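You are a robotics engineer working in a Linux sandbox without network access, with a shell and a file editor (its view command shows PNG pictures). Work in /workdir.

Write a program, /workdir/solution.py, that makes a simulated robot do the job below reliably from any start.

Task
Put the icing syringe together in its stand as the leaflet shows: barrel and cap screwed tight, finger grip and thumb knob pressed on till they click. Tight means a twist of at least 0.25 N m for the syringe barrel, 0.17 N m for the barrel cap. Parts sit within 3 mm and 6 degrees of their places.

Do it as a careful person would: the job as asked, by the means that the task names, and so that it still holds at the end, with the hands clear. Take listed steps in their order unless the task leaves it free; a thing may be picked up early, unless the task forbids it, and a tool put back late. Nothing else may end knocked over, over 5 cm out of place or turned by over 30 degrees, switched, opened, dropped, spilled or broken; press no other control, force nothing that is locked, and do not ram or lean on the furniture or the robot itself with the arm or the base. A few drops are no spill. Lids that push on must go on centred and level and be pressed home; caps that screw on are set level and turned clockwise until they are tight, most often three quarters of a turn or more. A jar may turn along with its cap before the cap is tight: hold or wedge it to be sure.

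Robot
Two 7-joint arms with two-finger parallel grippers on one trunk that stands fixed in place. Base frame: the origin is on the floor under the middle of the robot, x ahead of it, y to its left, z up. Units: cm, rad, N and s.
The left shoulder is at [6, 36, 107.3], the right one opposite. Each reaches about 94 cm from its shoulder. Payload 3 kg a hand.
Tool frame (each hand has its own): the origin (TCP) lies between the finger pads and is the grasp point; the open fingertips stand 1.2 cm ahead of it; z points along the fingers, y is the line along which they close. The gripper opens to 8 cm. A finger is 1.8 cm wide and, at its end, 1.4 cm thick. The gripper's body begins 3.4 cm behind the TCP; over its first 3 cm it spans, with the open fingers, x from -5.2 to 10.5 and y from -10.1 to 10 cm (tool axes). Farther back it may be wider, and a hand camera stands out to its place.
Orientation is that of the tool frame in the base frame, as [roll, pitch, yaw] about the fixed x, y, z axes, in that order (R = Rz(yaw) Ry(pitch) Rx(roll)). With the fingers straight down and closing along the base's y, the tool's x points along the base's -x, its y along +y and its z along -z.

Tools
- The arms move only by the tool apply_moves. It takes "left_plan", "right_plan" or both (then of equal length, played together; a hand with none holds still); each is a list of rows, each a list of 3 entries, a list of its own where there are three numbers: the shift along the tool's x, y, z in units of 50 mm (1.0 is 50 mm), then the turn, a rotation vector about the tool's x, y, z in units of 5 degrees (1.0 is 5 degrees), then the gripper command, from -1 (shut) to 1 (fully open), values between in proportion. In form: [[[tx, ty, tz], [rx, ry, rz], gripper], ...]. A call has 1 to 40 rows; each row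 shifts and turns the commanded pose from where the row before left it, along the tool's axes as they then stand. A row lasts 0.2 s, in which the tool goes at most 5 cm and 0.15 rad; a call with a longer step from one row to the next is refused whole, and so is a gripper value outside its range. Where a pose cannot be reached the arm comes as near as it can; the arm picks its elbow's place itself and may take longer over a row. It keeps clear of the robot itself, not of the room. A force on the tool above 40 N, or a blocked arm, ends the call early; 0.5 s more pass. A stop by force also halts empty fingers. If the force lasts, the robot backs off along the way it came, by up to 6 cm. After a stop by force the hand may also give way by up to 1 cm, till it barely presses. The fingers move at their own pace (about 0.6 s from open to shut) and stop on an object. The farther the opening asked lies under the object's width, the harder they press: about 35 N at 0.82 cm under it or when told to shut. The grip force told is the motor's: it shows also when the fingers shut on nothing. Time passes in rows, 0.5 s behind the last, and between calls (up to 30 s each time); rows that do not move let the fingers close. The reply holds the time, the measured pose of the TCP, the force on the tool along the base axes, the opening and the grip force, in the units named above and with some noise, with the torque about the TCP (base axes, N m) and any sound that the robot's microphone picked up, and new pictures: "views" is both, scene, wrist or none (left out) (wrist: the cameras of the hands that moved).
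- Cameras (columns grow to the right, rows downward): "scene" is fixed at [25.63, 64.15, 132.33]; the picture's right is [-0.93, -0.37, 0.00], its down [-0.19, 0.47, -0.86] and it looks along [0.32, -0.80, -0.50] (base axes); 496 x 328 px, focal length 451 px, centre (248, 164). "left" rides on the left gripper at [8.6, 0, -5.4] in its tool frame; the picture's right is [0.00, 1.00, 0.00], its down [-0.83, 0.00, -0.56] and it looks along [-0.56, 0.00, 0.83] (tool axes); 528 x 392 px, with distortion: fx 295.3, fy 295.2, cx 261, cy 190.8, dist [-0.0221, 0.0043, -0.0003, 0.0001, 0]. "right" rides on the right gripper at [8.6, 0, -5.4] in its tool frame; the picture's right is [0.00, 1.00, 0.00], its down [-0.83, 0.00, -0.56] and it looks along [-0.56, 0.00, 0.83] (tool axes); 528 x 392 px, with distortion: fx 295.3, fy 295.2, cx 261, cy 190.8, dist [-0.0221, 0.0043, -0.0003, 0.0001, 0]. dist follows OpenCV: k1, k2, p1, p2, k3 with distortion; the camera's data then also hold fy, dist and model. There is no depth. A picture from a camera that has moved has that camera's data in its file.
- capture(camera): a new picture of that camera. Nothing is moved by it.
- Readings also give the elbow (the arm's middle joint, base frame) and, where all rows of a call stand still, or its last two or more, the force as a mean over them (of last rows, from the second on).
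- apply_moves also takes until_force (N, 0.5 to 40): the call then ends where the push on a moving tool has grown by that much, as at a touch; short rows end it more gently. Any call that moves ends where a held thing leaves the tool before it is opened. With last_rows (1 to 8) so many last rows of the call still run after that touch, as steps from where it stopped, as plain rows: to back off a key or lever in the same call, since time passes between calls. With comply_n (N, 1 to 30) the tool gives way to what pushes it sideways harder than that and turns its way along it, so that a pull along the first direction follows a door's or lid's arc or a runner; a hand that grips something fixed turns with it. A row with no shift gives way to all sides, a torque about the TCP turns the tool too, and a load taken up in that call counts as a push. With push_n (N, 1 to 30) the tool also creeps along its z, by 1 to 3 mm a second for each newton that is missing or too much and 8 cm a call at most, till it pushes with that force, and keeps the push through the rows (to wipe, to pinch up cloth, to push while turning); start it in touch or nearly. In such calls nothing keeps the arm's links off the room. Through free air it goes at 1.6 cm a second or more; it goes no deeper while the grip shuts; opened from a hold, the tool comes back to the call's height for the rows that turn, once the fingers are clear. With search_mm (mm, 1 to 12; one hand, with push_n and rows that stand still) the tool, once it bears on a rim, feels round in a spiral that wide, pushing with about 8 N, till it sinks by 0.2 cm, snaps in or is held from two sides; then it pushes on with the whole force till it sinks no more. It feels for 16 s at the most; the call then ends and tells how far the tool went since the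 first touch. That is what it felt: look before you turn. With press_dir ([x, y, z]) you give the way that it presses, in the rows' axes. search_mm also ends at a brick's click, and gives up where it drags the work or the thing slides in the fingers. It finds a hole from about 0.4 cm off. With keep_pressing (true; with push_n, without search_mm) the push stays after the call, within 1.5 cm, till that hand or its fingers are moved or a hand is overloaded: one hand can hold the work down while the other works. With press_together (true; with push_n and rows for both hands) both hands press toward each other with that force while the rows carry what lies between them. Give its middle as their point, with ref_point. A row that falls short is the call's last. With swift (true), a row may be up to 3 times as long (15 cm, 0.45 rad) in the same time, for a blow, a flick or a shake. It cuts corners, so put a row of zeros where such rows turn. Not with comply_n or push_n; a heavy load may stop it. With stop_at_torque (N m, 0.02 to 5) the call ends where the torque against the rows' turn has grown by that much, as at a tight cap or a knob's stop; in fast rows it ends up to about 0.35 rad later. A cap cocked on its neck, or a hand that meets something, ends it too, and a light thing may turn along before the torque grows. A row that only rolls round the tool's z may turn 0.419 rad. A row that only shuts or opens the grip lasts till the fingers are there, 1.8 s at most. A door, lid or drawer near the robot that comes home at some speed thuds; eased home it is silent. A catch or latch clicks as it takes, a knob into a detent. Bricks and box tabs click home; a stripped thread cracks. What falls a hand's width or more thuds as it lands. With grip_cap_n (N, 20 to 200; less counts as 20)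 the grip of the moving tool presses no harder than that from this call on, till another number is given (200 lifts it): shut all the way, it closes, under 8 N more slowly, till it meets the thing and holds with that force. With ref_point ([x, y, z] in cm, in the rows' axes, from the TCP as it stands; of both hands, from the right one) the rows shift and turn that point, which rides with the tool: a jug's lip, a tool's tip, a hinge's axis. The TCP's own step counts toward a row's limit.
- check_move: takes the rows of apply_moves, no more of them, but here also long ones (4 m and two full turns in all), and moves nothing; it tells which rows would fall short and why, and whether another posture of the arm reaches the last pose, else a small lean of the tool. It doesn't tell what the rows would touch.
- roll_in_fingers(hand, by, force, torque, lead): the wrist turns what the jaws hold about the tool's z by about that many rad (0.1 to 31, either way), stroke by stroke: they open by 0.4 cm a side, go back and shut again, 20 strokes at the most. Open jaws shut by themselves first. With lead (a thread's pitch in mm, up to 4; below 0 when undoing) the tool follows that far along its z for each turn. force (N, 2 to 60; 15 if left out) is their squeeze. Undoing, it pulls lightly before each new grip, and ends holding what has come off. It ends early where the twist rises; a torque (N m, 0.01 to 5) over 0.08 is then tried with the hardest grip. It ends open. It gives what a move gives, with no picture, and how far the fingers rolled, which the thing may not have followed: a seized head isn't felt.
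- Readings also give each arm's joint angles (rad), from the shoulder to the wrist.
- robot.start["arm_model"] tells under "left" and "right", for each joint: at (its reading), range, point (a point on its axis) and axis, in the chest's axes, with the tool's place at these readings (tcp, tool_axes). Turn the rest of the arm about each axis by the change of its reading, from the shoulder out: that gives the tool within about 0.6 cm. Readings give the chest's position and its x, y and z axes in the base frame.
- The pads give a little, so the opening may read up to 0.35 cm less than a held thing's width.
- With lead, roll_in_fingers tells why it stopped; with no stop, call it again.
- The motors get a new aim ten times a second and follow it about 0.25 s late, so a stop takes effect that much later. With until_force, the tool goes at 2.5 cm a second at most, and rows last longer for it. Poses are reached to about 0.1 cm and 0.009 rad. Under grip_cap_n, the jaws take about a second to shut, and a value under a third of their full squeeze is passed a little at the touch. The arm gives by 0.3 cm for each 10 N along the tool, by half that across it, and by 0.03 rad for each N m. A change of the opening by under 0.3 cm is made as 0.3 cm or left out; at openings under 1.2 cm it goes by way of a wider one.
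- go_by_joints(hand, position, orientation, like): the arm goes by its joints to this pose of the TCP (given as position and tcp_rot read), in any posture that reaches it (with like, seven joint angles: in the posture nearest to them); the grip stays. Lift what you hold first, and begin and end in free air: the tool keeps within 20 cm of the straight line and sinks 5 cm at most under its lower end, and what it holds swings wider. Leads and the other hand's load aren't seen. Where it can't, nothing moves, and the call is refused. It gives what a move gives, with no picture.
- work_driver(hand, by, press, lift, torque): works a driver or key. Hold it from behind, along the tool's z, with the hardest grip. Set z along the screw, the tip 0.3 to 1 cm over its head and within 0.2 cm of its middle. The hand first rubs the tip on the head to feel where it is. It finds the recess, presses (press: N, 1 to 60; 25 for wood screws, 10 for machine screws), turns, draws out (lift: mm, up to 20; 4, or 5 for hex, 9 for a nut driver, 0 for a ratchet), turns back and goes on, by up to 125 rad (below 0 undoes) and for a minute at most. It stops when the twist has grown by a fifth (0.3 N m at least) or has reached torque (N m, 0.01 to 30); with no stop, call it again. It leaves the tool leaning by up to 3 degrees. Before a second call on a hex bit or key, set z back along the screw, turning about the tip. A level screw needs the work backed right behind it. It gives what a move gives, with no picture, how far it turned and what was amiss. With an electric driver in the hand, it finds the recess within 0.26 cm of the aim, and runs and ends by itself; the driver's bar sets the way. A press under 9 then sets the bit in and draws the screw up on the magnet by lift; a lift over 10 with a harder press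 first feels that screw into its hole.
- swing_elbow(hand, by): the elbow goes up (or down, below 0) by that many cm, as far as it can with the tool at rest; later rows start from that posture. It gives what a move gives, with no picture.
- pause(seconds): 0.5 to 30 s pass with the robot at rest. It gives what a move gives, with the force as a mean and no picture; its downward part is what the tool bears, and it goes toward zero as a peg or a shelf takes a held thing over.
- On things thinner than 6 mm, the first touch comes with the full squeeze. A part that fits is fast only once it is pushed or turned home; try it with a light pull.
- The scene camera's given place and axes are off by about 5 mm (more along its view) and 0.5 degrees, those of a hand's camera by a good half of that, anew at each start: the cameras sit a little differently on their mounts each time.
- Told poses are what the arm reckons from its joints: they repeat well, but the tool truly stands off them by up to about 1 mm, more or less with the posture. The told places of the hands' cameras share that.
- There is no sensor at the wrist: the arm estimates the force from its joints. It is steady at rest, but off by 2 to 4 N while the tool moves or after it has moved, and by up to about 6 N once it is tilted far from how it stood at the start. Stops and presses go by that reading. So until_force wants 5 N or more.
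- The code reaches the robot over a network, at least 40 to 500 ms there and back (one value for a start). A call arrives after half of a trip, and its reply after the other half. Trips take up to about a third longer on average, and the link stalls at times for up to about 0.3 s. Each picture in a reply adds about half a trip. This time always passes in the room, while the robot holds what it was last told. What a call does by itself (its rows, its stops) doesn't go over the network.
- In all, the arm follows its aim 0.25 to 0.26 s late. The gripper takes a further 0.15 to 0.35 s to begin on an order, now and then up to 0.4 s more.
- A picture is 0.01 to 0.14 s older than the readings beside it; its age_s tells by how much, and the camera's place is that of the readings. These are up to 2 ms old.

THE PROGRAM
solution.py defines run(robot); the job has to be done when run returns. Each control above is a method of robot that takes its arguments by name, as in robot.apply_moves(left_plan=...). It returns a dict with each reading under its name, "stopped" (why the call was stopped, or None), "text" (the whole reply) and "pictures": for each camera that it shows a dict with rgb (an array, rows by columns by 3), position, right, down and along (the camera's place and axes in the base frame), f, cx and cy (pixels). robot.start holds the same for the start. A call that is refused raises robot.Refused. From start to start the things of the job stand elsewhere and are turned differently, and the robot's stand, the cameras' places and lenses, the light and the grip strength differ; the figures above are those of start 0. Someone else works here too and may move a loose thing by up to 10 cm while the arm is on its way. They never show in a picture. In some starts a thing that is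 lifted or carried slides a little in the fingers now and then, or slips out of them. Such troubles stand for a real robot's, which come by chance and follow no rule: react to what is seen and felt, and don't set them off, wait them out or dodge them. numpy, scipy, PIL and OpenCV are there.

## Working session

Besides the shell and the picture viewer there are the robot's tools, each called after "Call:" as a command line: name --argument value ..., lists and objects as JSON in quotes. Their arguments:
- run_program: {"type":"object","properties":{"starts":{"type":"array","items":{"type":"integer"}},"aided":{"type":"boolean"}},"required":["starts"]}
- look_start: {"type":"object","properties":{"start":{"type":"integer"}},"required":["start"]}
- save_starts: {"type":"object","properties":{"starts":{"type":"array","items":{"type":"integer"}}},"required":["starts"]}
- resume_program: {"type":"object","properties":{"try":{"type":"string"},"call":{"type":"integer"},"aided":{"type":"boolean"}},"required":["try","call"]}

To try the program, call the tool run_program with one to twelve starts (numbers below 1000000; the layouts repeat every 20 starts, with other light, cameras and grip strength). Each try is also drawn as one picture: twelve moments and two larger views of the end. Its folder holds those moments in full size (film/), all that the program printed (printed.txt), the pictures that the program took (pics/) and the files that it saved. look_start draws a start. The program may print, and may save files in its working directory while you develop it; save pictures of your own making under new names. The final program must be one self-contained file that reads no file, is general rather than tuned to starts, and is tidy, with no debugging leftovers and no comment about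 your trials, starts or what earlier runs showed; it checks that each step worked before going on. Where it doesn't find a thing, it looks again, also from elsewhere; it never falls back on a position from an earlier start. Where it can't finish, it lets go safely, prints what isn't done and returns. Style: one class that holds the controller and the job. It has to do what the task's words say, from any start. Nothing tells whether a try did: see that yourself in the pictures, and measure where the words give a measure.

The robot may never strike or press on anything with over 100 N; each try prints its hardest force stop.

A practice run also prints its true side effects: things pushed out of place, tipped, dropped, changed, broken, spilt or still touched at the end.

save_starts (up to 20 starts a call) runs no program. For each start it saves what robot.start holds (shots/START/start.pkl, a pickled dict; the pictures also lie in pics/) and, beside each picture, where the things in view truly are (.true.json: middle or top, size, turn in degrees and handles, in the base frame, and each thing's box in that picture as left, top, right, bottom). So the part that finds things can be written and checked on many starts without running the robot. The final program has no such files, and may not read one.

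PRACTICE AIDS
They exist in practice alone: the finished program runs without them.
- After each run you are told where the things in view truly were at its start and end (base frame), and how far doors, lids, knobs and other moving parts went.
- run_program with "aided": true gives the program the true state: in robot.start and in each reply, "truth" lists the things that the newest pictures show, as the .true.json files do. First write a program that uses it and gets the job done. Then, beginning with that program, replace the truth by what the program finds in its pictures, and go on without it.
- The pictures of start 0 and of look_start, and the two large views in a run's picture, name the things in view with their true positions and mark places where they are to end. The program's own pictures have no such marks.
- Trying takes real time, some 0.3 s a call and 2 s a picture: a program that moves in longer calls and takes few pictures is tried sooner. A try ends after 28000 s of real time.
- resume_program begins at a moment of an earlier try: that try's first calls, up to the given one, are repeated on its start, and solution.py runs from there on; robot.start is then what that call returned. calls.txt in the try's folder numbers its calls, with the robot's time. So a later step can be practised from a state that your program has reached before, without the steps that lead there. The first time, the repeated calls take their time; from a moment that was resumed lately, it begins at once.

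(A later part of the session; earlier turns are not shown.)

```bash
cd /workdir && cat src/1_geometry.py src/4_arm.py
```

```text
"""Puts the icing syringe together in its stand.

The hand cameras find the parts by colour and measure them by fitting shape models to their edges. Grasps and paths
are chosen against a height map of the table. Each step is checked by height, force, sound and picture, and is done
again where it failed. Units: cm, N, N m; angles in degrees unless they come from the robot.
"""
from functools import lru_cache
from itertools import product
from types import SimpleNamespace as Record

import cv2
import numpy as np
from scipy.spatial.transform import Rotation

cv2.setNumThreads(1)

TABLE = 74.0
X, Y, Z = np.eye(3)


# ---------------------------------------------------------------- frames

def unit(v):
    return v / np.maximum(np.linalg.norm(v, axis=-1, keepdims=True), 1e-9)


def turn(axis, degrees):
    """Rotation matrix (or matrices) about a unit axis."""
    return Rotation.from_rotvec(np.multiply.outer(np.radians(degrees), axis)).as_matrix()


def exp(vector):
    return Rotation.from_rotvec(vector).as_matrix()


def log(matrix):
    return Rotation.from_matrix(matrix).as_rotvec()


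def frame(position=(0, 0, 0), axes=np.eye(3)):
    """Pose matrix (or matrices) from a position and axes."""
    position, axes = np.asarray(position, float), np.asarray(axes)
    pose = np.tile(np.eye(4), np.broadcast_shapes(position.shape[:-1], axes.shape[:-2]) + (1, 1))
    pose[..., :3, :3], pose[..., :3, 3] = axes, position
    return pose


def apply(pose, points):
    return points @ pose[:3, :3].T + pose[:3, 3]


def square(columns):
    """The rotation matrix nearest to three rounded axes."""
    u, _, v = np.linalg.svd(np.array(columns, float).T)
    return u @ v


def angle(a, b):
    return np.degrees(np.arccos(np.clip(np.dot(unit(a), unit(b)), -1, 1)))


def heading(v):
    return np.degrees(np.arctan2(v[1], v[0]))


def wrap(degrees, period=360):
    return (degrees + period / 2) % period - period / 2


def aligned(pose, like, period):
    """The pose of a thing that looks the same after each period (0: after any turn), turned as near as can be to another."""
    spin = heading(like[:3, 0] @ pose[:3, :3])
    return pose @ frame(axes=turn(Z, period * round(spin / period) if period else spin))


def ramp(value, low, high):
    return np.clip((value - low) / (high - low), 0, 1)


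# ---------------------------------------------------------------- shapes
# A solid is a grid of vertices, closed both ways: a row for each corner of its profile, a column for each step round.

def lathe(profile, place=np.eye(4), steps=36):
    """Solid of revolution from (radius, height) corners; a third entry makes that corner a hexagon."""
    a = np.arange(steps) * 2 * np.pi / steps
    hexagon, circle = 1 / np.cos((a + np.pi / 6) % (np.pi / 3) - np.pi / 6), 2 / (1 + np.cos(np.pi / steps))
    radii = [max(r, 1e-3) * (hexagon if flats else circle) for r, _, *flats in profile]
    return apply(place, np.array([np.c_[r * np.cos(a), r * np.sin(a), np.full(steps, corner[1])]
                                  for r, corner in zip(radii, profile)]))


def prism(corners, x0, x1, pieces=1):
    """Solid with a cross-section of (y, z) corners, drawn out along x."""
    corners = np.array(corners, float)
    loop = np.concatenate([np.linspace(a, b, pieces, endpoint=False) for a, b in zip(corners, np.roll(corners, -1, 0))])
    hub = loop.mean(0) + 1e-3 * (loop - loop.mean(0))
    rows = [(x0, hub)] + [(x, loop) for x in np.linspace(x0, x1, pieces + 1)] + [(x1, hub)]
    return np.array([np.c_[np.full(len(loop), x), section] for x, section in rows])


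def block(x0, x1, y0, y1, z0, z1):
    return prism([(y0, z0), (y1, z0), (y1, z1), (y0, z1)], x0, x1)


def faces(solids):
    return np.concatenate([np.stack([v, np.roll(v, -1, 1), np.roll(v, (-1, -1), (0, 1)), np.roll(v, -1, 0)], 2)
                           .reshape(-1, 4, 3) for v in solids])


def skin(solids, gap):
    """Points on the surface, about gap apart."""
    points = []
    for a, b, c, d in faces(solids):
        s, t = (np.linspace(0, 1, int(max(np.linalg.norm(p), np.linalg.norm(q)) / gap) + 2)[:, None]
                for p, q in ((b - a, c - d), (d - a, c - b)))
        points.append(((a + s * (b - a))[:, None] * (1 - t) + (d + s * (c - d))[:, None] * t).reshape(-1, 3))
    points = np.concatenate(points)
    return points[np.unique(np.round(points / gap * 1.3).astype(int), axis=0, return_index=True)[1]]


def shape(solids, gap=0.45):
    """What the picture fit needs of a thing: faces, and points along its edges with the two normals there."""
    starts, ends, normals = [], [], []
    for v in solids:
        right, up = np.roll(v, -1, 1), np.roll(v, -1, 0)
        normal = unit(np.cross(np.roll(right, -1, 0) - v, up - right))
        for end, beside in ((right, np.roll(normal, 1, 0)), (up, np.roll(normal, 1, 1))):
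            edge = (np.linalg.norm(end - v, axis=-1) > 0.06) & ((normal * beside).sum(-1) < 0.9999)
            starts.append(v[edge]), ends.append(end[edge]), normals.append(np.stack([normal, beside], 2)[edge])
    starts, ends, normals = map(np.concatenate, (starts, ends, normals))
    count = np.ceil(np.linalg.norm(ends - starts, axis=1) / gap).astype(int)
    edge = np.repeat(np.arange(len(count)), count)
    along = ((ends - starts) / count[:, None])[edge]
    at = starts[edge] + along * (np.concatenate([np.arange(n) for n in count]) + 0.5)[:, None]
    surface = skin(solids, 0.225)
    middle = (surface.min(0) + surface.max(0)) / 2
    return Record(solids=solids, faces=faces(solids), at=at, along=along, normals=normals[edge],
                  sharp=normals[edge].prod(1).sum(1) < 0.87, skin=surface, middle=middle,
                  radius=np.linalg.norm(surface - middle, axis=1).max())


def hand_solids(opening):
    """The hand in the tool frame: two fingers, body, box, camera, its stalk, and the wrist."""
    finger = np.array([(0, 1.2), (0, -0.6), (1.0, -2.2), (1.0, -3.4), (2.7, -3.4), (2.7, -2.2), (1.45, 0.0), (1.45, 1.2)])
    finger = finger + (opening / 2, 0)
    return [prism(finger, -0.95, 0.95), prism(finger[::-1] * (-1, 1), -0.95, 0.95),
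            block(-2.2, 2.2, -10.2, 10.2, -15, -3.4), block(-5.3, -2.2, -1.7, 1.7, -8, -4.2),
            block(7.3, 10.8, -1.5, 1.5, -8.2, -4.4), block(2.2, 9, -1.5, 1.5, -11, -7),
            lathe([(0, -28), (6, -28), (6, -15), (4.6, -11), (0, -11)], steps=12)]


HEX = True
SOLIDS = {
    'stand': [lathe([(0, 0), (5.8, 0), (5.8, 0.85), (5.55, 1.15), (0, 1.15)]),
              lathe([(1.4, 5), (3.7, 5), (3.7, 6.5), (2.75, 6.5, HEX), (2.55, 6.3, HEX), (2.55, 5.6, HEX), (1.4, 5.6)])],
    'ring': [lathe([(1.05, 0), (2.5, 0, HEX), (2.5, 2.1, HEX), (2.2, 2.1), (2.05, 1.95), (2.05, 0.33), (1.05, 0.33)])],
    'nozzle': [lathe([(0, 0), (0.5, 0), (0.96, 3), (1.95, 3), (1.95, 3.2), (1.04, 3.2), (1.04, 5.65), (0.8, 5.65),
                      (0.8, 2.5), (0, 2.5)])],
    'seal': [lathe([(1.23, 0.02), (1.95, 0.02), (1.95, 0.58), (1.23, 0.58)])],
    'barrel': [lathe([(1.72, 0), (1.97, 0), (1.97, 1), (1.89, 1.3), (1.89, 8.7), (1.97, 9), (1.97, 10), (1.72, 10)])],
    'plunger': [lathe([(0, 0), (1.6, 0), (1.6, 1.7), (0.5, 1.7), (0.5, 12.45), (0.35, 12.45), (0.35, 13.45), (0, 13.45)])],
    'cap': [lathe([(2.05, 0), (2.5, 0), (2.5, 1.58), (1, 1.58), (1, 2.75), (0.57, 2.75), (0.57, 1.2), (2.05, 1.2)])],
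    'grip': [lathe([(1.04, 0), (1.5, 0), (1.5, 1.15), (1.04, 1.15)])] +
            [lathe([(1.03, -0.4), (1.31, -0.4), (1.31, 0.4), (1.03, 0.4)], frame((x, 0, 1.32), turn(X, 90)), 24)
             for x in (-2.62, 2.62)],
    'knob': [lathe([(0.37, 0), (1.4, 0), (1.4, 1.45), (0.7, 1.72), (0, 1.8), (0, 1), (0.37, 1)])],
    'rod': [lathe([(0, -3), (0.5, -3), (0.5, -1), (0.35, -1), (0.35, 0), (0, 0)])],
    'holder': [block(-6.5, 6.5, -3, 3, 0, 3.6), lathe([(1.2, 3.6), (1.25, 3.6), (1.25, 3.61), (1.2, 3.61)], frame((3.6, 0, 0)))],
    'leaflet': [prism([(-7.25, 0), (7.25, 0), (7.25, 28.7)], -21, 21, 10)],
}


# ---------------------------------------------------------------- room for the arm

SIDE = {'left': 1, 'right': -1}
DOWN = np.diag([-1.0, 1, -1])
CAMERA_PLACE, CAMERA_AXIS = np.array([8.6, 0, -5.4]), np.array([-0.56, 0, 0.83])
MAP_CORNER, MAP_CELL, MAP_SIZE = np.array([15.0, -70.0]), 0.25, (360, 640)
MARGINS = (0.25, 0.75, 1.25, 2.25)


def make_arm(start, hand):
    model, chest = start['arm_model'][hand], np.array(start['chest position'])
    return Record(side=SIDE[hand], zero=np.array(model['at']), limits=np.array(model['range']),
                  points=np.array(model['point']) + chest, axes=unit(np.array(model['axis'])),
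                  tool=frame(np.array(model['tcp']) + chest, square(model['tool_axes'])))


def forward(arm, joints):
    """For rows of joint angles: the tool's poses, and the joints' points and axes."""
    pose, points, axes = frame(np.zeros((len(joints), 3))), [], []
    for point, axis, change in zip(arm.points, arm.axes, (joints - arm.zero).T):
        points.append(pose[:, :3, :3] @ point + pose[:, :3, 3])
        axes.append(pose[:, :3, :3] @ axis)
        spin = exp(change[:, None] * axis)
        pose = pose @ frame(point - spin @ point, spin)
    return pose @ arm.tool, np.stack(points, 1), np.stack(axes, 1)


def postures(arm, joints, start, goals):
    """Follows the straight ways from one stance to many by damped least squares.
    Returns for each goal the joint angles, what is still missing, and points along the wrist and the forearm."""
    joints = np.tile(joints, (len(goals), 1))
    for share in np.minimum(np.arange(2, 27) // 2 / 8, 1):
        poses, (tool, points, axes) = pose_of(start + share * (goals - start)), forward(arm, joints)
        error = np.c_[(poses - tool)[:, :3, 3] / 30, log(poses[:, :3, :3] @ tool[:, :3, :3].swapaxes(1, 2))]
        slope = np.concatenate([np.cross(axes, tool[:, None, :3, 3] - points) / 30, axes], 2)
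        step = (slope @ np.linalg.solve(slope.swapaxes(1, 2) @ slope + 0.002 * np.eye(6), error[..., None]))[..., 0]
        joints = np.clip(joints + step / np.maximum(1, abs(step).max(1, keepdims=True) / 0.4), *arm.limits.T)
    elbow, wrist = points[:, 3], points[:, 4]
    bar = wrist - 8.5 * arm.side * axes[:, 5]  # the forearm's bar lies on the inner side of the wrist
    links = np.concatenate([np.linspace(wrist, elbow, 8), np.linspace(bar, (wrist + elbow) / 2, 4)])
    return joints, np.linalg.norm(error, axis=1), links


def wrist_room(arm, joints):
    """How far the last joint can still roll the tool clockwise, and how far back."""
    room = np.degrees([joints[..., 6] - arm.limits[6, 0], arm.limits[6, 1] - joints[..., 6]])
    return room[::-1] if arm.axes[6] @ arm.tool[:3, 2] > 0 else room


def stance(arm, poses):
    """Poses as position, lean from the vertical (two parts of a rotation vector) and yaw within the wrist's range."""
    ahead = poses[..., :3, 2]
    lean = unit(np.cross(-Z, ahead)) * np.arccos(np.clip(-ahead[..., 2:], -1, 1))
    level = exp(-lean) @ poses[..., :3, :3]
    centre = heading((poses[..., :3, 3] - arm.points[0]).T) - 45 * arm.side
    yaw = centre + wrap(heading(-level[..., 0].T) - centre)
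    return np.concatenate([poses[..., :3, 3], lean[..., :2], np.radians(yaw)[..., None]], -1)


def pose_of(stances):
    return frame(stances[..., :3], exp(stances[..., [3, 4, 4]] * (1, 1, 0)) @ exp(stances[..., 5:] * Z) @ DOWN)


def paced(corners, step):
    """Stances along a chain of corners, after the first, a row apart: at most step cm or a small turn."""
    change = np.diff(corners, axis=0)
    rows = np.maximum(np.linalg.norm(change[:, :3], axis=1) / step, (np.hypot(*change.T[3:5]) + abs(change[:, 5])) / 0.135)
    at = np.r_[0, np.cumsum(rows + 1e-9)]
    return np.column_stack([np.interp(np.linspace(0, at[-1], int(at[-1]) + 2)[1:], at, column) for column in corners.T])


def arch(heights, slope):
    """The lowest curve over these heights that rises and falls once, by at most slope from each to the next."""
    steps = np.arange(len(heights))
    heights = (heights - slope * abs(steps[:, None] - steps)).max(1)
    return np.minimum(np.maximum.accumulate(heights), np.maximum.accumulate(heights[::-1])[::-1])


def pointing_down(position, yaw, tilt=0):
    """Tool pose: at yaw 0 the camera is on the robot's side; a tilt above 0 points the fingers away from it."""
    return frame(position, turn(Z, yaw) @ turn(Y, -np.asarray(tilt, float)) @ DOWN)


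def raised(poses, by):
    return frame((0, 0, by)) @ poses


def spun(poses, point, degrees):
    """Poses turned about the vertical through a point."""
    return frame(point, turn(Z, degrees)) @ frame(-np.asarray(point)) @ poses


def map_cells(points):
    index = ((points[..., :2] - MAP_CORNER) / MAP_CELL + 0.5).astype(np.int32)
    return index[..., 0].clip(0, MAP_SIZE[0] - 1), index[..., 1].clip(0, MAP_SIZE[1] - 1)


def height_map(things, under=None):
    heights = np.full(MAP_SIZE, TABLE, np.float32) if under is None else under.copy()
    for thing in things:
        points = apply(thing.pose, thing.shape.skin)
        np.maximum.at(heights, map_cells(points), points[:, 2])
    return heights


def widened(heights, margin):
    """The map with everything that stands on the table grown by a margin."""
    size = 2 * int(round(margin / MAP_CELL)) + 1
    grown = cv2.dilate(heights, cv2.getStructuringElement(cv2.MORPH_ELLIPSE, (size, size)))
    return np.where(grown > TABLE + 0.05, grown + margin, np.float32(TABLE + 0.05))


@lru_cache
def hand_cloud(opening):
    solids = hand_solids(opening)
    return np.concatenate([skin(solids[:2], 0.45), skin(solids[2:6], 0.9), skin(solids[6:], 1.4)]).astype(np.float32)


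def lowest_tip(axes, opening):
    """For each of the tool's orientations: where the lowest spot of one finger's end lies from the TCP; shut fingers count as one."""
    corners = np.array(list(product((-0.95, 0.95), (opening / 2 if opening else -1.45, opening / 2 + 1.45), [1.2])))
    corners = (corners * np.where(axes[:, 2, 1, None, None] > 0, (1, -1, 1), 1)) @ axes.swapaxes(1, 2)
    lowest = corners[..., 2].min(1)
    weights = np.exp(4 * (lowest[:, None] - corners[..., 2]))[..., None]
    return np.c_[(weights * corners[..., :2]).sum(1) / weights.sum(1), lowest]


def headroom(poses, cloud, maps):
    """For each map and each pose: how far the cloud stays above the map."""
    room = np.zeros((len(maps), len(poses)))
    for first in range(0, len(poses), 100):
        part = poses[first:first + 100].astype(np.float32)
        points = cloud @ part[:, :3, :3].swapaxes(1, 2) + part[:, None, :3, 3]
        cells = map_cells(points)
        room[:, first:first + 100] = [(points[..., 2] - heights[cells]).min(1) for heights in maps]
    return room


def clearance(poses, cloud, maps):
    """For each pose, how many of the maps the cloud stays above."""
    return (headroom(poses, cloud, maps) > 0).sum(0)


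def link_room(links, heights):
    """For each posture: how far the wrist and the forearm stay above a map."""
    return (links[..., 2] - 6.5 - cv2.dilate(heights, np.ones((45, 45)))[map_cells(links)]).min(0)


def brushes(poses, opening, thing):
    """For each pose: whether the hand would touch a thing on its way down to it."""
    points = apply(thing.pose, thing.shape.skin[::3])
    points = (points - np.arange(0, 5, 0.4)[:, None, None] * Z).reshape(-1, 3).astype(np.float32)
    boxes = np.array([(solid.min((0, 1)) - 0.12, solid.max((0, 1)) + 0.12) for solid in hand_solids(opening)[:6]], np.float32)
    touched = []
    for pose in poses.astype(np.float32):
        x, y, z = ((points - pose[:3, 3]) @ pose[:3, :3]).T.copy()
        touched.append(any(((z > a[2]) & (z < b[2]) & (y > a[1]) & (y < b[1]) & (x > a[0]) & (x < b[0])).any() for a, b in boxes))
    return np.array(touched, bool)
```

```bash
cd /workdir && cat src/2_vision.py
```

```text
# ---------------------------------------------------------------- pictures

AREA = np.array([(26.0, -52.0), (92.0, 78.0)])
CELL = 0.5
CELLS = np.stack(np.meshgrid(*(np.arange(a, b, CELL) for a, b in AREA.T), indexing='ij'), -1).astype(np.float32)


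def table_cells(points):
    return tuple(((points[:, :2] - AREA[0]) / CELL).astype(int).clip(0, np.array(CELLS.shape[:2]) - 1).T)


def make_view(picture, camera, opening, tool, held=()):
    """A picture with its camera, and with the faces of the fingers and of the solids that they hold, which screen part of it.
    camera.mount is the measured offset of the camera from its told place."""
    told = frame(picture['position'], square([picture['right'], picture['down'], picture['along']]))
    smooth = cv2.GaussianBlur(picture['rgb'], (0, 0), 0.7)
    grain = 1.5 + 2.5 * np.median(abs(np.diff(smooth[::2, :, 1].astype(np.float32), axis=1)).clip(0.5))
    return Record(rgb=picture['rgb'], smooth=smooth, grain=grain, camera=camera, told=told, pose=told @ camera.mount, tool=tool,
                  opening=opening, screen=apply(tool, faces([*hand_solids(opening)[:2], *held])), dist=picture['dist'],
                  focus=np.array([picture['f'], picture['fy']]), centre=np.array([picture['cx'], picture['cy']]))


def altered(record, **changes):
    return Record(**{**vars(record), **changes})


def from_tool(view):
    """The view as one of what the fingers hold, in the tool frame."""
    back = np.linalg.inv(view.tool)
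    return altered(view, told=back @ view.told, pose=back @ view.pose, screen=faces(hand_solids(view.opening)[:2]))


def project(view, points):
    local = (points - view.pose[:3, 3]) @ view.pose[:3, :3]
    depth = np.maximum(local[..., 2], 1e-2)
    x, y = local[..., 0] / depth, local[..., 1] / depth
    r = np.minimum(x * x + y * y, 2)
    k1, k2, p1, p2, k3 = view.dist
    gain = 1 + r * (k1 + r * (k2 + r * k3))
    pixels = np.stack([x * gain + 2 * p1 * x * y + p2 * (r + 2 * x * x), y * gain + p1 * (r + 2 * y * y) + 2 * p2 * x * y], -1)
    return np.clip(pixels * view.focus + view.centre, -5000, 5000)


def sample(image, pixels, method=cv2.INTER_LINEAR):
    """Image values at a table of pixels; zero outside the image."""
    return cv2.remap(image, pixels.astype(np.float32), None, method)


def chroma(view):
    """Logarithms of red over green, of green over blue, and of the brightness."""
    red, green, blue = np.moveaxis(np.log(cv2.GaussianBlur(view.rgb.astype(np.float32), (0, 0), 0.9) + 4), -1, 0)
    return np.dstack([red - green, green - blue, np.maximum(red, green)])


def wood_chroma(views):
    """The table's colour as one camera shows it: the middle of the orange pixels."""
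    pixels = np.concatenate([chroma(v)[:260:3, 120:400:3].reshape(-1, 3) for v in views])
    orange = pixels[(pixels[:, 1] > 0.6 * pixels[:, 0]) & (pixels[:, 2] > np.percentile(pixels[:, 2], 30))]
    return np.median(orange[orange[:, 1] > 0.7 * np.percentile(orange[:, 1], 80)], 0)


def colour_map(view, colour):
    """How far each pixel has a colour, from 0 to 1, judged against the table's wood."""
    redder, yellower, brighter = np.moveaxis(chroma(view) - view.camera.wood, -1, 0)
    red, blue, lit = ramp(redder, 0.12, 0.28), ramp(-redder, 0.42, 0.55), ramp(brighter, -1.6, -1.1)
    other = ramp(-yellower, 0.09, 0.22)
    return {'red': red * ramp(redder - yellower, 0.3, 0.55), 'blue': blue, 'pale': other * (1 - red) * (1 - blue) * lit,
            'wood': (1 - other) * (1 - ramp(redder - yellower, 0.3, 0.55)) * lit}[colour].astype(np.float32)


def open_pixels(view, screens):
    """1 where neither the hand nor one of these sets of faces is in the way."""
    mask = np.ones(view.rgb.shape[:2], np.uint8)
    for quads in (view.screen, *screens):
        ahead = ((quads - view.pose[:3, 3]) @ view.pose[:3, 2] > 1).all(1)
        for corners in project(view, quads[ahead]).round().astype(np.int32):
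            cv2.fillConvexPoly(mask, corners, 0)
    return cv2.erode(mask, np.ones((5, 5))).astype(np.float32)


def colour_layers(views, colour, screens):
    """A function of the height over the table: for each cell, how far the views show the colour there, and how many see it."""
    masks = [open_pixels(v, screens) for v in views]
    images, layers = [np.dstack([colour_map(v, colour) * m, m]) for v, m in zip(views, masks)], {}

    def layer(height):
        if height not in layers:
            points = np.dstack([CELLS, np.full(CELLS.shape[:2], TABLE + height, np.float32)])
            total = sum(sample(image, project(v, points)) for v, image in zip(views, images))
            layers[height] = total[..., 0] / np.maximum(total[..., 1], 0.5), total[..., 1]
        return layers[height]
    return layer


def colour_match(layer, points, ground):
    """For each cell: how well a thing made of these points, standing there, fills its colour and leaves its surround free."""
    cells = np.round(points[:, :2] / CELL).astype(int)
    reach = abs(cells).max() + 4
    footprint = np.zeros((2 * reach + 1,) * 2, np.uint8)
    footprint[tuple((cells + reach).T)] = 1
    surround = (cv2.dilate(footprint, np.ones((3, 3)), iterations=3) - cv2.dilate(footprint, np.ones((3, 3)))).astype(np.float32)
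    step = CELL * np.ceil(np.ptp(points[:, 2]) / 5)
    heights, filled, seen = np.round(points[:, 2] / step) * step, 0, 0
    for height in np.unique(heights):
        kernel = np.zeros_like(surround)
        np.add.at(kernel, tuple((cells[heights == height] + reach).T), 1 / len(points))
        share, count = layer(height)
        filled = filled + cv2.filter2D(share, -1, kernel, borderType=cv2.BORDER_CONSTANT)
        seen = seen + cv2.filter2D(np.minimum(count, 1), -1, kernel, borderType=cv2.BORDER_CONSTANT)
    return filled / np.maximum(seen, 0.7) - 0.85 * cv2.filter2D(layer(ground)[0], -1, surround / surround.sum())


def hidden(points, eye, quads):
    """Which points lie behind one of these faces."""
    corners = (quads - eye).astype(np.float32)
    normals = unit(np.cross(corners[:, 2] - corners[:, 0], corners[:, 3] - corners[:, 1]))
    depth = (normals * corners[:, 0]).sum(1)
    corners, normals, depth = corners[depth < 0], normals[depth < 0], depth[depth < 0]
    rays = (points - eye).astype(np.float32).T
    sides = np.cross(corners, np.roll(corners, -1, 1)).reshape(-1, 3)
    within = (sides @ rays <= 0).reshape(len(corners), 4, -1).all(1)
    return (within & (normals @ rays < depth[:, None] - 0.06)).any(0)


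def in_sight(points, view, others):
    """Which points lie in the picture, and behind neither the hand nor one of the other things."""
    eye, pixels, blocking = view.pose[:3, 3], project(view, points), [view.screen]
    inside = ((pixels > 6) & (pixels < np.array(view.rgb.shape[1::-1]) - 7)).all(1)
    if inside.any():
        for other in others:
            middle = apply(other.pose, other.shape.middle) - eye
            if np.linalg.norm(np.cross(unit(points[inside] - eye), middle), axis=1).min() < other.shape.radius:
                blocking.append(apply(other.pose, other.shape.faces))
        inside[inside] = ~hidden(points[inside], eye, np.concatenate(blocking))
    return inside


def outline(thing, view, others):
    """The edge points of a thing that a view should show, and what share of its edges that is."""
    eye, model = view.pose[:3, 3], thing.shape
    front = np.einsum('ikj,ij->ik', model.normals, apply(np.linalg.inv(thing.pose), eye) - model.at) > 0
    index = np.flatnonzero((front[:, 0] != front[:, 1]) | (model.sharp & front[:, 0]))
    index = index[~hidden(apply(thing.pose, model.at[index]), eye, apply(thing.pose, model.faces))]
    shown = in_sight(apply(thing.pose, model.at[index]), view, [other for other in others if other is not thing])
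    return index[shown], shown.sum() / max(len(index), 1)


def edge_offsets(thing, view, index, spread):
    """For edge points of the model: how far the picture's edge lies off (px), how sure that is, the length that each
    point stands for, and how the offset changes as the point shifts."""
    points = apply(thing.pose, thing.shape.at[index])
    pixels = project(view, points)
    slope = np.stack([project(view, points + 0.01 * axis) - pixels for axis in (X, Y, Z)], -1) / 0.01
    tangent = np.einsum('nij,nj->ni', slope, thing.shape.along[index] @ thing.pose[:3, :3].T)
    length, tangent = np.minimum(np.linalg.norm(tangent, axis=1) / 4, 1), unit(tangent)
    normal, steps = tangent[:, ::-1] * (1, -1), np.arange(-np.ceil(2 * spread + 1.5), 2 * spread + 1.6, 0.5)
    line = pixels[:, None] + normal[:, None] * steps[:, None]
    profile = sum(sample(view.smooth, line + side * tangent[:, None], cv2.INTER_CUBIC).astype(np.float32)
                  for side in (-1.5, -0.5, 0.5, 1.5)) / 4
    change = profile[:, 2:] - profile[:, :-2]
    strength = np.sqrt((change ** 2).sum(-1) + 4 * ((change - change.mean(-1, keepdims=True)) ** 2).sum(-1))
    before, here, after = strength[:, :-2], strength[:, 1:-1], strength[:, 2:]
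    offsets = steps[2:-2] + 0.25 * np.clip((after - before) / np.maximum(2 * here - before - after, 1e-3), -1, 1)
    weights = (here >= before) * (here > after) * here ** 2 / (here ** 2 + (3 * view.grain) ** 2)
    weights = weights * np.exp(-offsets ** 2 / (2 * spread ** 2))
    total = weights.sum(1)
    return ((weights * offsets).sum(1) / np.maximum(total, 1e-9), weights.max(1), length,
            np.einsum('ni,nij->nj', normal, slope))


def fit(things, views, others=(), spreads=(4, 3, 2, 1.5, 1, 0.8), cameras=()):
    """Moves the things, and the mounts of these cameras, till the models' edges lie on those in the pictures.

    thing.slack tells how far each shift (cm) and turn (degrees) may be off. Afterwards thing.match is
    the share of its edges that the pictures bear out, and thing.shown the share that they show at best."""
    slack = np.concatenate([t.slack for t in things] + [(0.3, 0.3, 0.3, 0.4, 0.4, 0.4)] * len(cameras)).reshape(-1, 6)
    prior = 1 / (slack * ((1,) * 3 + (np.pi / 180,) * 3)).ravel() ** 2
    moved, outlines = np.zeros(len(prior)), {}
    for round_, spread in enumerate((*spreads, None)):
        if round_ in (0, 3):
            outlines = {(i, j): outline(t, v, (*things, *others)) for (i, t), (j, v) in product(enumerate(things), enumerate(views))}
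        normal, pull, borne = np.diag(prior), -prior * moved, np.zeros((len(things), 2))
        for (i, j), (index, _) in outlines.items():
            if len(index) < 4:
                continue
            thing, view = things[i], views[j]
            offset, sure, length, slope = edge_offsets(thing, view, index, spread or 1.0)
            borne[i] += sure @ length, length.sum()
            points, rows = apply(thing.pose, thing.shape.at[index]), np.zeros((len(index), len(slack), 6))
            rows[:, i] = np.c_[slope, np.cross(points - apply(thing.pose, thing.shape.middle), slope)]
            for k, camera in enumerate(cameras, len(things)):
                if camera is view.camera:
                    rows[:, k] = -np.c_[slope @ view.pose[:3, :3], np.cross(points - view.pose[:3, 3], slope) @ view.pose[:3, :3]]
            rows, weight = rows.reshape(len(index), -1), length * sure / (sure + 0.2) / (spread or 1.0) ** 2
            normal, pull = normal + rows.T @ (rows * weight[:, None]), pull + rows.T @ (weight * offset)
        if spread is None:
            break
        step = np.linalg.solve(normal, pull)
        moved, step = moved + step, step.reshape(-1, 6)
        for thing, change in zip(things, step):
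            middle = apply(thing.pose, thing.shape.middle)
            thing.pose = frame(middle + change[:3], exp(change[3:])) @ frame(-middle) @ thing.pose
        for camera, change in zip(cameras, step[len(things):]):
            camera.mount = camera.mount @ frame(change[:3], exp(change[3:]))
        for view in views:
            view.pose = view.told @ view.camera.mount
    for i, thing in enumerate(things):
        thing.match = borne[i, 0] / max(borne[i, 1], 10)
        thing.shown = max(outlines[i, j][1] for j in range(len(views)))
```

```bash
cd /workdir && cat src/3_finding.py; cat dev/wrap.py
```

```text
# ---------------------------------------------------------------- finding things

SCALE_LINES = 2.5 + 1.1 * np.arange(6)
SHAPES = {name: shape(solids, 1.2 if name == 'leaflet' else 0.45) for name, solids in SOLIDS.items()}
# For each thing: its colour, the turn after which it looks the same, and the tilts at which it can rest.
LOOKS = {
    'stand': ('pale', 60, (0,)), 'ring': ('red', 60, (0, 180, 90)), 'cap': ('red', 0, (0, 180, 142, 90)),
    'knob': ('red', 0, (0, 180, 90)), 'seal': ('blue', 0, (0,)), 'barrel': ('pale', 0, (90, 0)),
    'plunger': ('pale', 0, (0, 95)), 'grip': ('pale', 180, (0, 82)), 'nozzle': ('pale', 0, (0, 64, 113, 180)),
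}
# In the fingers the clear barrel is near enough for its scale lines to show.
HELD_SHAPES = {**SHAPES, 'barrel': shape(SOLIDS['barrel'] + [
    lathe([(1.8, z - 0.04), (1.91, z - 0.04), (1.91, z + 0.04), (1.8, z + 0.04)]) for z in SCALE_LINES])}
RESTING = (1, 1, 0.05, 0.05, 0.05, 20)
TUMBLED = (1, 1, 0.3, 6, 6, 20)
HOLDER_PEG, PEG_HEIGHT = 3.6, 4.1


def make_thing(name, pose, slack=RESTING, model=None):
    return Record(name=name, shape=model or SHAPES[name], pose=pose, slack=slack, match=1, shown=0)


def middle_of(thing):
    return apply(thing.pose, thing.shape.middle)


def difference(thing, pose):
    """How far a thing's middle has shifted from where it is in this pose, and by how many degrees it has turned."""
    swing = np.linalg.norm(log(pose[:3, :3].T @ thing.pose[:3, :3]))
    return middle_of(thing) - apply(pose, thing.shape.middle), np.degrees(swing)


def pinned(thing):
    """A thing that stands on one of its ends, set exactly on the table and held there in a fit."""
    axis = thing.pose[:3, 2]
    axes = exp(np.cross(axis, np.sign(axis[2]) * Z)) @ thing.pose[:3, :3]
    pose = frame((*thing.pose[:2, 3], TABLE - (thing.shape.skin @ axes[2]).min()), axes)
    return altered(thing, pose=pose, slack=(1, 1, 0.001, 0.001, 0.001, 20))


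def lookalikes(colour, known):
    """The faces of those known things that may show this colour; of the stand, the foot counts as pale only."""
    alike = ['leaflet', 'stand'] + [name for name, looks in LOOKS.items() if looks[0] == colour]
    return [apply(t.pose, faces(t.shape.solids[int(t.name == 'stand' and colour != 'pale'):])) for t in known if t.name in alike]


def peaks(score, count, apart):
    """Cells of the highest scores, at least apart (cm) from each other."""
    score = score.copy()
    for _ in range(count):
        cell = np.unravel_index(score.argmax(), score.shape)
        yield cell
        score[np.linalg.norm(CELLS - CELLS[cell], axis=-1) < apart] = -9


def best_of(scores):
    scores = np.array(scores)
    return scores.max(0), scores.argmax(0)


def ranked(guesses, views, known, shown):
    """Fits the likelier guesses to the views and returns them, the best first. A guess's score runs from 0 to 1, and is
    less where less than this share of it is shown."""
    guesses = sorted(guesses, key=lambda guess: -guess.weight * guess.match)
    for count, spreads in ((24, (4, 2.5)), (4, (3, 2, 1.5, 1, 0.8))):
        for guess in guesses[:count]:
            fit([guess], views, known, spreads)
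            guess.score = guess.match * guess.weight * ramp(guess.shown, shown - 0.4, shown)
        guesses = sorted(guesses[:24], key=lambda guess: -guess.score)
    return guesses


def search_table(name, views, known, table, grounds, model):
    """The likely poses of a thing that rests on the table, apart from the known things; the best first."""
    colour, period, rests = LOOKS[name]
    layer, guesses = colour_layers(views, colour, lookalikes(colour, known)), []
    for ground, tilt in product(grounds, rests):
        upright = tilt % 180 == 0
        for yaws in [range(0, period or 1, 15)] if upright else np.arange(0, 360, 15).reshape(4, -1):
            poses = []
            for yaw in yaws:
                axes = turn(Z, yaw) @ turn(X, tilt) @ turn(Z, 30 * (period == 60))
                poses.append(frame((*(-axes @ model.middle)[:2], ground - (model.skin @ axes[2]).min()), axes))
            fill, which = best_of([colour_match(layer, apply(pose, model.skin[::3]), ground) for pose in poses])
            fill[~table] = 0
            for cell, spin in product(peaks(fill, 5 if upright else 2, 3), (0, 20, 40) if period == 60 and upright else (0,)):
                if fill[cell] > max(0.2, 0.5 * fill.max()):
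                    pose = frame((*CELLS[cell], TABLE)) @ poses[which[cell]] @ frame(axes=turn(Z, spin))
                    guess = make_thing(name, pose, RESTING if tilt % 90 == 0 else TUMBLED, model)
                    guess.weight = np.sqrt(fill[cell]) * (1 if tilt == rests[0] else 0.9)
                    guesses.append(guess)
    return ranked(guesses, views, known, 0.75)


def search_stand(name, views, known, seat, reach):
    """The likeliest pose of a part that is on the stand: in its seat, or caught up to reach above it, maybe askew."""
    colour, period, _ = LOOKS[name]
    images, model, guesses = [colour_map(view, colour) for view in views], SHAPES[name], []
    leans = [np.eye(3)] + [turn(turn(Z, yaw)[0], tilt) for tilt in (12, 28) for yaw in range(0, 360, 60)]
    for lift, lean, spin in product(np.arange(0, reach, 0.5), leans, range(0, period or 1, 20)):
        pose = seat @ frame(model.middle + lift * Z, lean @ turn(Z, spin)) @ frame(-model.middle)
        guesses.append(make_thing(name, pose, TUMBLED))
    for guess in guesses:
        points = apply(guess.pose, model.skin[::len(model.skin) // 60])
        shares = np.concatenate([sample(image, project(view, points)[None])[0][in_sight(points, view, known)]
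                                 for view, image in zip(views, images)])
        guess.weight = 0.9 * np.sqrt(shares.sum() / max(len(shares), 8))
        fit([guess], views, known, ())
    return ranked(guesses, views, known, 0.5)[0]


def search_round(thing, views, known):
    """The likeliest pose near a doubtful one, at any tilt: a dropped part may lean on its neighbours.
    Random poses are varied till they cover the thing's colour in the pictures, and the best are fitted to the edges."""
    model, middle, chance, patches = thing.shape, middle_of(thing), np.random.default_rng(0), []
    screens = lookalikes(LOOKS[thing.name][0], known)
    points = (chance.permutation(model.skin)[:120] - model.middle).astype(np.float32)
    for view in sorted(views, key=lambda view: -in_sight(apply(thing.pose, model.skin[::20]), view, known).mean())[:4]:
        colour, scale = colour_map(view, LOOKS[thing.name][0]), view.focus[0] / np.linalg.norm(middle - view.pose[:3, 3])
        blob = np.argwhere(colour * open_pixels(view, screens) > 0.5)[:, ::-1]
        blob = blob[np.linalg.norm(blob - project(view, middle), axis=1) < (model.radius + 1.2) * scale]
        if len(blob) > 20:
            patches.append((view, colour, chance.permutation(blob)[:30].astype(np.float32) / scale, scale))
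    poses = frame(np.tile(middle + 0.5 * Z, (1200, 1, 1)), Rotation.random(1200, chance).as_matrix()[:, None])
    for shift, swing, kept in ((0.8, 0, 60), (0.4, 0.25, 40), (0.25, 0.15, 30), (0.15, 0.08, 24)):
        poses[..., :3, 3] += chance.normal(0, shift, poses.shape[:2] + (3,))
        poses[..., :3, :3] = exp(chance.normal(0, swing, (poses[..., 0, 0].size, 3))).reshape(poses[..., :3, :3].shape) @ poses[..., :3, :3]
        poses[..., 2, 3] = np.maximum(poses[..., 2, 3], TABLE - (poses[..., 2, :3] @ points.T).min(-1))
        cloud, cover = (points @ poses[..., :3, :3].swapaxes(-1, -2) + poses[..., None, :3, 3]).reshape(-1, len(points), 3), 0
        for view, colour, blob, scale in patches:
            pixels = project(view, cloud).astype(np.float32)
            gaps = np.array([(((pixels / scale - pixel) ** 2).sum(-1)).min(1) for pixel in blob])
            cover = cover + sample(colour, pixels).mean(1) * ramp(-np.sqrt(gaps), -0.7, -0.3).mean(0) / len(patches)
        cover, which = best_of(np.reshape(cover + np.zeros(len(cloud)), poses.shape[:2]).T)
        order = np.argsort(-cover)[:kept]
        poses = np.repeat(poses[order, which[order]][:, None], 20, 1)
    guesses = [make_thing(thing.name, pose @ frame(-model.middle), (1, 1, 1, 15, 15, 15), model) for pose in poses[:, 0]]
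    for guess, share in zip(guesses, cover[order]):
        guess.weight = 0.85 * np.sqrt(share)
    return ranked(guesses, views, known, 0.5)[0]


def wood_cells(views, height=0):
    """For each cell: whether one of the views shows bare wood through it at this height, and whether any shows it at all."""
    layers = [colour_layers([view], 'wood', ())(height) for view in views]
    return np.max([share for share, _ in layers], 0), np.max([count for _, count in layers], 0) > 0.9


def table_top(wood):
    """The cells of the table: the hull of the largest stretch of wood."""
    _, labels, sizes, _ = cv2.connectedComponentsWithStats(cv2.erode((wood > 0.7).astype(np.uint8), np.ones((3, 3))))
    stretch = (labels == 1 + sizes[1:, cv2.CC_STAT_AREA].argmax()).astype(np.uint8)
    return cv2.fillConvexPoly(stretch, cv2.convexHull(cv2.findNonZero(stretch)), 1) > 0


def find_leaflets(views, wood, seen):
    """The leaflets that stand in a row at the back of the table: no wood under them, wood in front and at their ends."""
    offsets = np.stack(np.meshgrid(*[np.arange(-52, 53) * CELL] * 2, indexing='ij'), -1)
    yaws, scores = np.arange(-114, -65, 2), []
    for yaw in yaws:
        along, back = np.moveaxis(offsets @ turn(Z, yaw)[:2, :2], -1, 0)
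        inside = ((abs(along) < 20.8) & (back > -7) & (back < 5)).astype(np.float32)
        border = (abs(along) < 24) & (back > -9.25) & ((back < -5.25) | (abs(along) > 18) & (back < 0))
        scores.append(cv2.filter2D(((2 * wood - 1) * seen).astype(np.float32), -1, border * (1 - 2 * inside), borderType=0) / border.sum()
                      - cv2.filter2D(wood, -1, inside, borderType=0) / border.sum())
    score, which = best_of(scores)
    score[abs(CELLS[..., 0] - CELLS[next(peaks(score, 1, 0))][0]) > 8] = 0
    leaflets = [make_thing('leaflet', frame((*CELLS[cell], TABLE), turn(Z, yaws[which[cell]])), (0.5, 0.5, 0.02, 0.1, 0.1, 2))
                for cell in peaks(score, 2, 42) if score[cell] > 0.1]
    if leaflets:
        outlines = [altered(v, smooth=np.dstack([200 * colour_map(v, 'wood')] * 3).astype(np.uint8), grain=15) for v in views]
        fit(leaflets, outlines, spreads=(8, 6, 4, 3, 2, 1.5, 1))
    return leaflets


def find_holder(seal, views, known):
    """The wooden block on whose peg the seal lies."""
    best = None
    for yaw in range(0, 360, 10):
        holder = make_thing('holder', frame((*seal.pose[:2, 3], TABLE), turn(Z, yaw)) @ frame((HOLDER_PEG, 0, 0)), (0.3, 0.3, 0.04, 0.3, 0.3, 5))
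        fit([holder], views, known, (3, 1.5))
        if best is None or holder.match > best.match:
            best = holder
    return best


def slid_home(barrel, views, known):
    """The best fit of a lying barrel, whose threaded ends match the model at several places along its axis."""
    trials = [altered(barrel, pose=barrel.pose @ frame(shift * Z)) for shift in (0, -0.3, 0.3, -0.6, 0.6)]
    for trial in trials:
        fit([trial], views, known, (2, 1.5, 1, 0.8))
    return max(trials, key=lambda trial: trial.match)


def barrel_upside(barrel, views, known):
    """Above 0 where the barrel's model has its top at the right end: the red scale lies nearer to the top."""
    heights, screens, vote = np.arange(1.4, 8.61, 0.05), [apply(t.pose, t.shape.faces) for t in known], 0
    lines = np.cos(2 * np.pi * (heights - SCALE_LINES[0]) / 1.1) * (abs(heights - SCALE_LINES.mean()) < 3.3)
    for view in views:
        eye, (redness, clear) = apply(np.linalg.inv(barrel.pose), view.pose[:3, 3]), (chroma(view)[..., 0], open_pixels(view, screens))
        around = np.radians(heading(eye) + np.arange(-40, 41, 5))[:, None]
        pixels = project(view, apply(barrel.pose, np.stack(np.broadcast_arrays(1.9 * np.cos(around), 1.9 * np.sin(around), heights), -1)))
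        if sample(clear, pixels).mean() > 0.95:
            profile = sample(redness, pixels).mean(0)
            vote += (profile - cv2.blur(profile[None], (22, 1))[0]) @ (lines - lines[::-1])
    return vote

# ======== development only: logging ========
import time as _time, pickle as _pickle, traceback as _tb, sys as _sys
_log=open('log.txt','w'); _depth=[0]; _rec=open('replies.pkl','wb')
_NAME={'stand':'syringe stand','ring':'nozzle ring','nozzle':'star nozzle','seal':'silicone seal','barrel':'syringe barrel','plunger':'syringe plunger','cap':'barrel cap','grip':'finger grip','knob':'thumb knob','holder':'nozzle holder'}
def _p(*a): print(' '*_depth[0]+' '.join(str(x) for x in a),file=_log,flush=True)
def _r(v,n=2): return np.round(np.array(v,float),n).tolist()
class _Robot:
    def __init__(s,r): s.r=r; s.start=r.start; s.Refused=r.Refused; s.truth={}; s.n=0; s.pics=0; s.t=0; s.keep(r.start)
    def keep(s,rep):
        for t in rep.get('truth') or []: s.truth[t['name']]=t
        s.t=rep.get('time',s.t)
        _pickle.dump({k:({c:{a:b for a,b in p.items() if a!='rgb'} for c,p in v.items()} if k=='pictures' else v) for k,v in rep.items()},_rec); _rec.flush()
    def __getattr__(s,name):
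        def call(**k):
            s.n+=1
            try: rep=getattr(s.r,name)(**k)
            except s.Refused as e: _p('REFUSED',name,e); _pickle.dump(str(e),_rec); raise
            s.keep(rep)
            if name=='capture': s.pics+=1; _p('#%d picture %d'%(s.n,s.pics))
            elif name=='check_move':
                if 'fall short' in rep['text']: _p('#%d check'%s.n,rep['text'][rep['text'].find('('):][:120].replace('\n',' '))
            elif name=='apply_moves':
                h='left' if 'left_plan' in k else 'right'; o={a:b for a,b in k.items() if 'plan' not in a and a!='press_dir'}
                heard=[l for l in rep['text'].split('\n') if l.startswith('heard') or 'search' in l.lower()]
                if o or rep['stopped'] or heard: _p('#%d t%.0f'%(s.n,rep['time']),o,rep[h+'_position'],'F',rep[h+'_wrist_force'],'op',rep[h+'_opening'],rep[h+'_gripper_force'],(rep['stopped'] or '').replace('the force on the tool changed by as much as was asked; the commanded pose now li','touch~').split('~')[0][:120],heard or '')
            return rep
        return call
def _desc(job,t):
    o='%s at %s tilt %.1f yaw %.1f m %.2f sh %.2f'%(t.name,_r(middle_of(t)),angle(t.pose[:3,2],Z),heading(t.pose[:3,0]),t.match,t.shown)
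    tr=job.robot.truth.get(_NAME.get(t.name))
    if tr: o+=' | true %s t%d y%d'%(tr['centre'],tr['tilt'],tr['yaw'])
    return o
def _wrap(name):
    f=getattr(SyringeJob,name)
    def g(job,*a,**k):
        args=[x for x in a if isinstance(x,(str,int,float))]; t0=_time.process_time()
        loud=name in('survey','mount','pick','insert','set_down','screw_barrel','screw_cap','tighten_cap','find','draw_back','press_with_tips','confirm','reach_over','inspect')
        if loud: _p('>',name,*args,'t%.0f cpu%.0f #%d'%(job.robot.t,t0,job.robot.n),job.hand); _depth[0]+=1
        old=job.load.hold if job.load else None
        try: out=f(job,*a,**k)
        except Exception as e:
            if not getattr(e,'told',0):
                e.told=1; _p('!!',name,repr(e))
                if not isinstance(e,RuntimeError): _p(_tb.format_exc())
            raise
        finally:
            if loud: _depth[0]-=1
        dt='(%.1fs)'%(_time.process_time()-t0)
        if name in('track','search'): _p(name,out,_desc(job,job.things[a[0]]) if a[0] in job.things else a[0],dt)
        elif name=='plan_shove': _p('shove',out.hand,_r(out.shift),'cost %.1f'%out.cost,dt)
        elif name=='plan_grasp' and out: _p('plan',out.hand,'kind',out.kind,'slant %.0f'%out.slant,'op %.1f'%out.opening,'cost %.1f'%out.cost,'rest',out.rest,dt)
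        elif name=='check_hold':
            d=job.load.hold@np.linalg.inv(old); m=SHAPES[job.load.name].middle
            _p('hold change',_r(apply(job.load.hold,m)-apply(old,m)),_r(np.degrees(log(d[:3,:3])),1),'m0 %.2f max %.2f'%(_last[-20],max(_last[-20:])),_desc(job,make_thing(job.load.name,job.tool()@job.load.hold)))
        elif name=='is_home':
            if a[0].name in job.carried and 'stand' in job.things: _p('is_home',out,_r(difference(a[0],job.seat_pose(a[0].name,0))[0]),_desc(job,a[0]))
        elif name in('twist','rod_tip','height_over_seat'): _p(name,_r(out),job.turned if name=='twist' else '')
        elif name=='survey':
            for h,c in job.cameras.items(): _p(h,_r(c.mount[:3,3]),_r(np.degrees(log(c.mount[:3,:3]))))
        elif name=='assemble':
            tr=job.robot.truth.get(_NAME[a[0]]); _p('mounted',a[0],tr and (tr['centre'],tr['tilt'],tr['foot_top_z']))
        return out
    setattr(SyringeJob,name,g)
_last=[]; _fit=fit
def fit(things,*a,**k):
    _fit(things,*a,**k); _last.append(things[0].match)
for _n in [n for n in vars(SyringeJob) if n[0]!='_' and callable(getattr(SyringeJob,n))]: _wrap(_n)
_run=run
def run(robot):
    r=_Robot(robot)
    try: _run(r)
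    except Exception as e: print('CRASH',repr(e)); _p('CRASH',_tb.format_exc())
    _p('END t%.0f cpu%.0f pics %d'%(r.t,_time.process_time(),r.pics))
```

```bash
cd /workdir && ls runs | tail -12; grep -n "seal" runs/028_start30/log.txt | head -60; ls runs/028_start30/pics | tail -5
```

```text
026_start36
026_start38
026_start39
026_start52
027_start30
027_start38
027_start41
027_start43
028_start30
028_start38
028_start41
028_start43
27: search True seal at [58.75, 27.21, 78.38] tilt 0.0 yaw 0.8 m 0.78 sh 1.00 | true [58.8, 27.1, 78.4] t0 y-87 (1.2s)
128:> mount seal t250 cpu58 #164 left
129: > pick seal t250 cpu58 #164 left
133:  track True seal at [58.78, 27.15, 78.35] tilt 0.0 yaw 0.8 m 0.67 sh 1.00 | true [58.8, 27.1, 78.4] t0 y-87 (0.1s)
136: > insert seal t269 cpu58 #176 left
137:  DROP seal 6 11
138:  !! send RuntimeError('the seal slipped out of the fingers')
140:> mount seal t274 cpu58 #179 left
141: > find seal t274 cpu58 #179 left
145:  search True seal at [59.57, 11.93, 74.25] tilt 0.0 yaw 0.8 m 0.79 sh 1.00 | true [59.6, 11.8, 74.3] t0 y-136 (1.4s)
146: is_home False [-0.11, 9.53, -6.35] seal at [59.57, 11.93, 74.25] tilt 0.0 yaw 0.8 m 0.79 sh 1.00 | true [59.6, 11.8, 74.3] t0 y-136
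147: > pick seal t286 cpu60 #188 left
151:  track True seal at [59.56, 11.86, 74.25] tilt 0.0 yaw 0.8 m 0.67 sh 1.00 | true [59.6, 11.8, 74.3] t0 y-136 (0.0s)
157:> mount seal t304 cpu60 #200 left
158: is_home False [-0.12, 9.45, -6.35] seal at [59.56, 11.86, 74.25] tilt 0.0 yaw 0.8 m 0.67 sh 1.00 | true [59.5, 11.8, 74.3] t0 y-136
159: > pick seal t304 cpu60 #200 left
163:  track True seal at [59.51, 11.92, 74.26] tilt 0.0 yaw 0.8 m 0.67 sh 1.00 | true [59.5, 11.8, 74.3] t0 y-136 (0.1s)
169:> mount seal t320 cpu61 #213 left
170: is_home False [-0.17, 9.52, -6.34] seal at [59.51, 11.92, 74.26] tilt 0.0 yaw 0.8 m 0.67 sh 1.00 | true [59.6, 11.9, 74.3] t0 y-135
171: > pick seal t320 cpu61 #213 left
175:  track True seal at [59.53, 11.93, 74.23] tilt 0.0 yaw 0.8 m 0.65 sh 1.00 | true [59.6, 11.9, 74.3] t0 y-135 (0.1s)
181:> mount seal t337 cpu61 #225 left
182: is_home False [-0.15, 9.53, -6.37] seal at [59.53, 11.93, 74.23] tilt 0.0 yaw 0.8 m 0.65 sh 1.00 | true [59.5, 11.9, 74.3] t0 y-136
183: > pick seal t337 cpu61 #225 left
187:  track True seal at [59.56, 11.94, 74.25] tilt 0.0 yaw 0.8 m 0.65 sh 1.00 | true [59.5, 11.9, 74.3] t0 y-136 (0.1s)
193:> mount seal t358 cpu61 #239 left
194: is_home False [-0.12, 9.54, -6.35] seal at [59.56, 11.94, 74.25] tilt 0.0 yaw 0.8 m 0.65 sh 1.00 | true [59.5, 11.9, 74.3] t0 y-136
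195: > pick seal t358 cpu61 #239 left
199:  track True seal at [59.49, 11.99, 74.28] tilt 0.0 yaw 0.8 m 0.64 sh 1.00 | true [59.5, 11.9, 74.3] t0 y-136 (0.1s)
205:> mount seal t374 cpu61 #252 left
206: is_home False [-0.19, 9.59, -6.32] seal at [59.49, 11.99, 74.28] tilt 0.0 yaw 0.8 m 0.64 sh 1.00 | true [59.5, 11.9, 74.3] t0 y-136
207: > pick seal t374 cpu61 #252 left
211:  track True seal at [59.52, 11.97, 74.27] tilt 0.0 yaw 0.8 m 0.65 sh 1.00 | true [59.5, 11.9, 74.3] t0 y-136 (0.1s)
217:> mount seal t390 cpu62 #264 left
218: is_home False [-0.16, 9.57, -6.33] seal at [59.52, 11.97, 74.27] tilt 0.0 yaw 0.8 m 0.65 sh 1.00 | true [59.5, 11.9, 74.3] t0 y-136
219: > pick seal t390 cpu62 #264 left
223:  track True seal at [59.48, 12.04, 74.27] tilt 0.0 yaw 0.8 m 0.66 sh 1.00 | true [59.5, 11.9, 74.3] t0 y-136 (0.1s)
291_left.png
301_left.json
301_left.png
304_left.json
304_left.png
```

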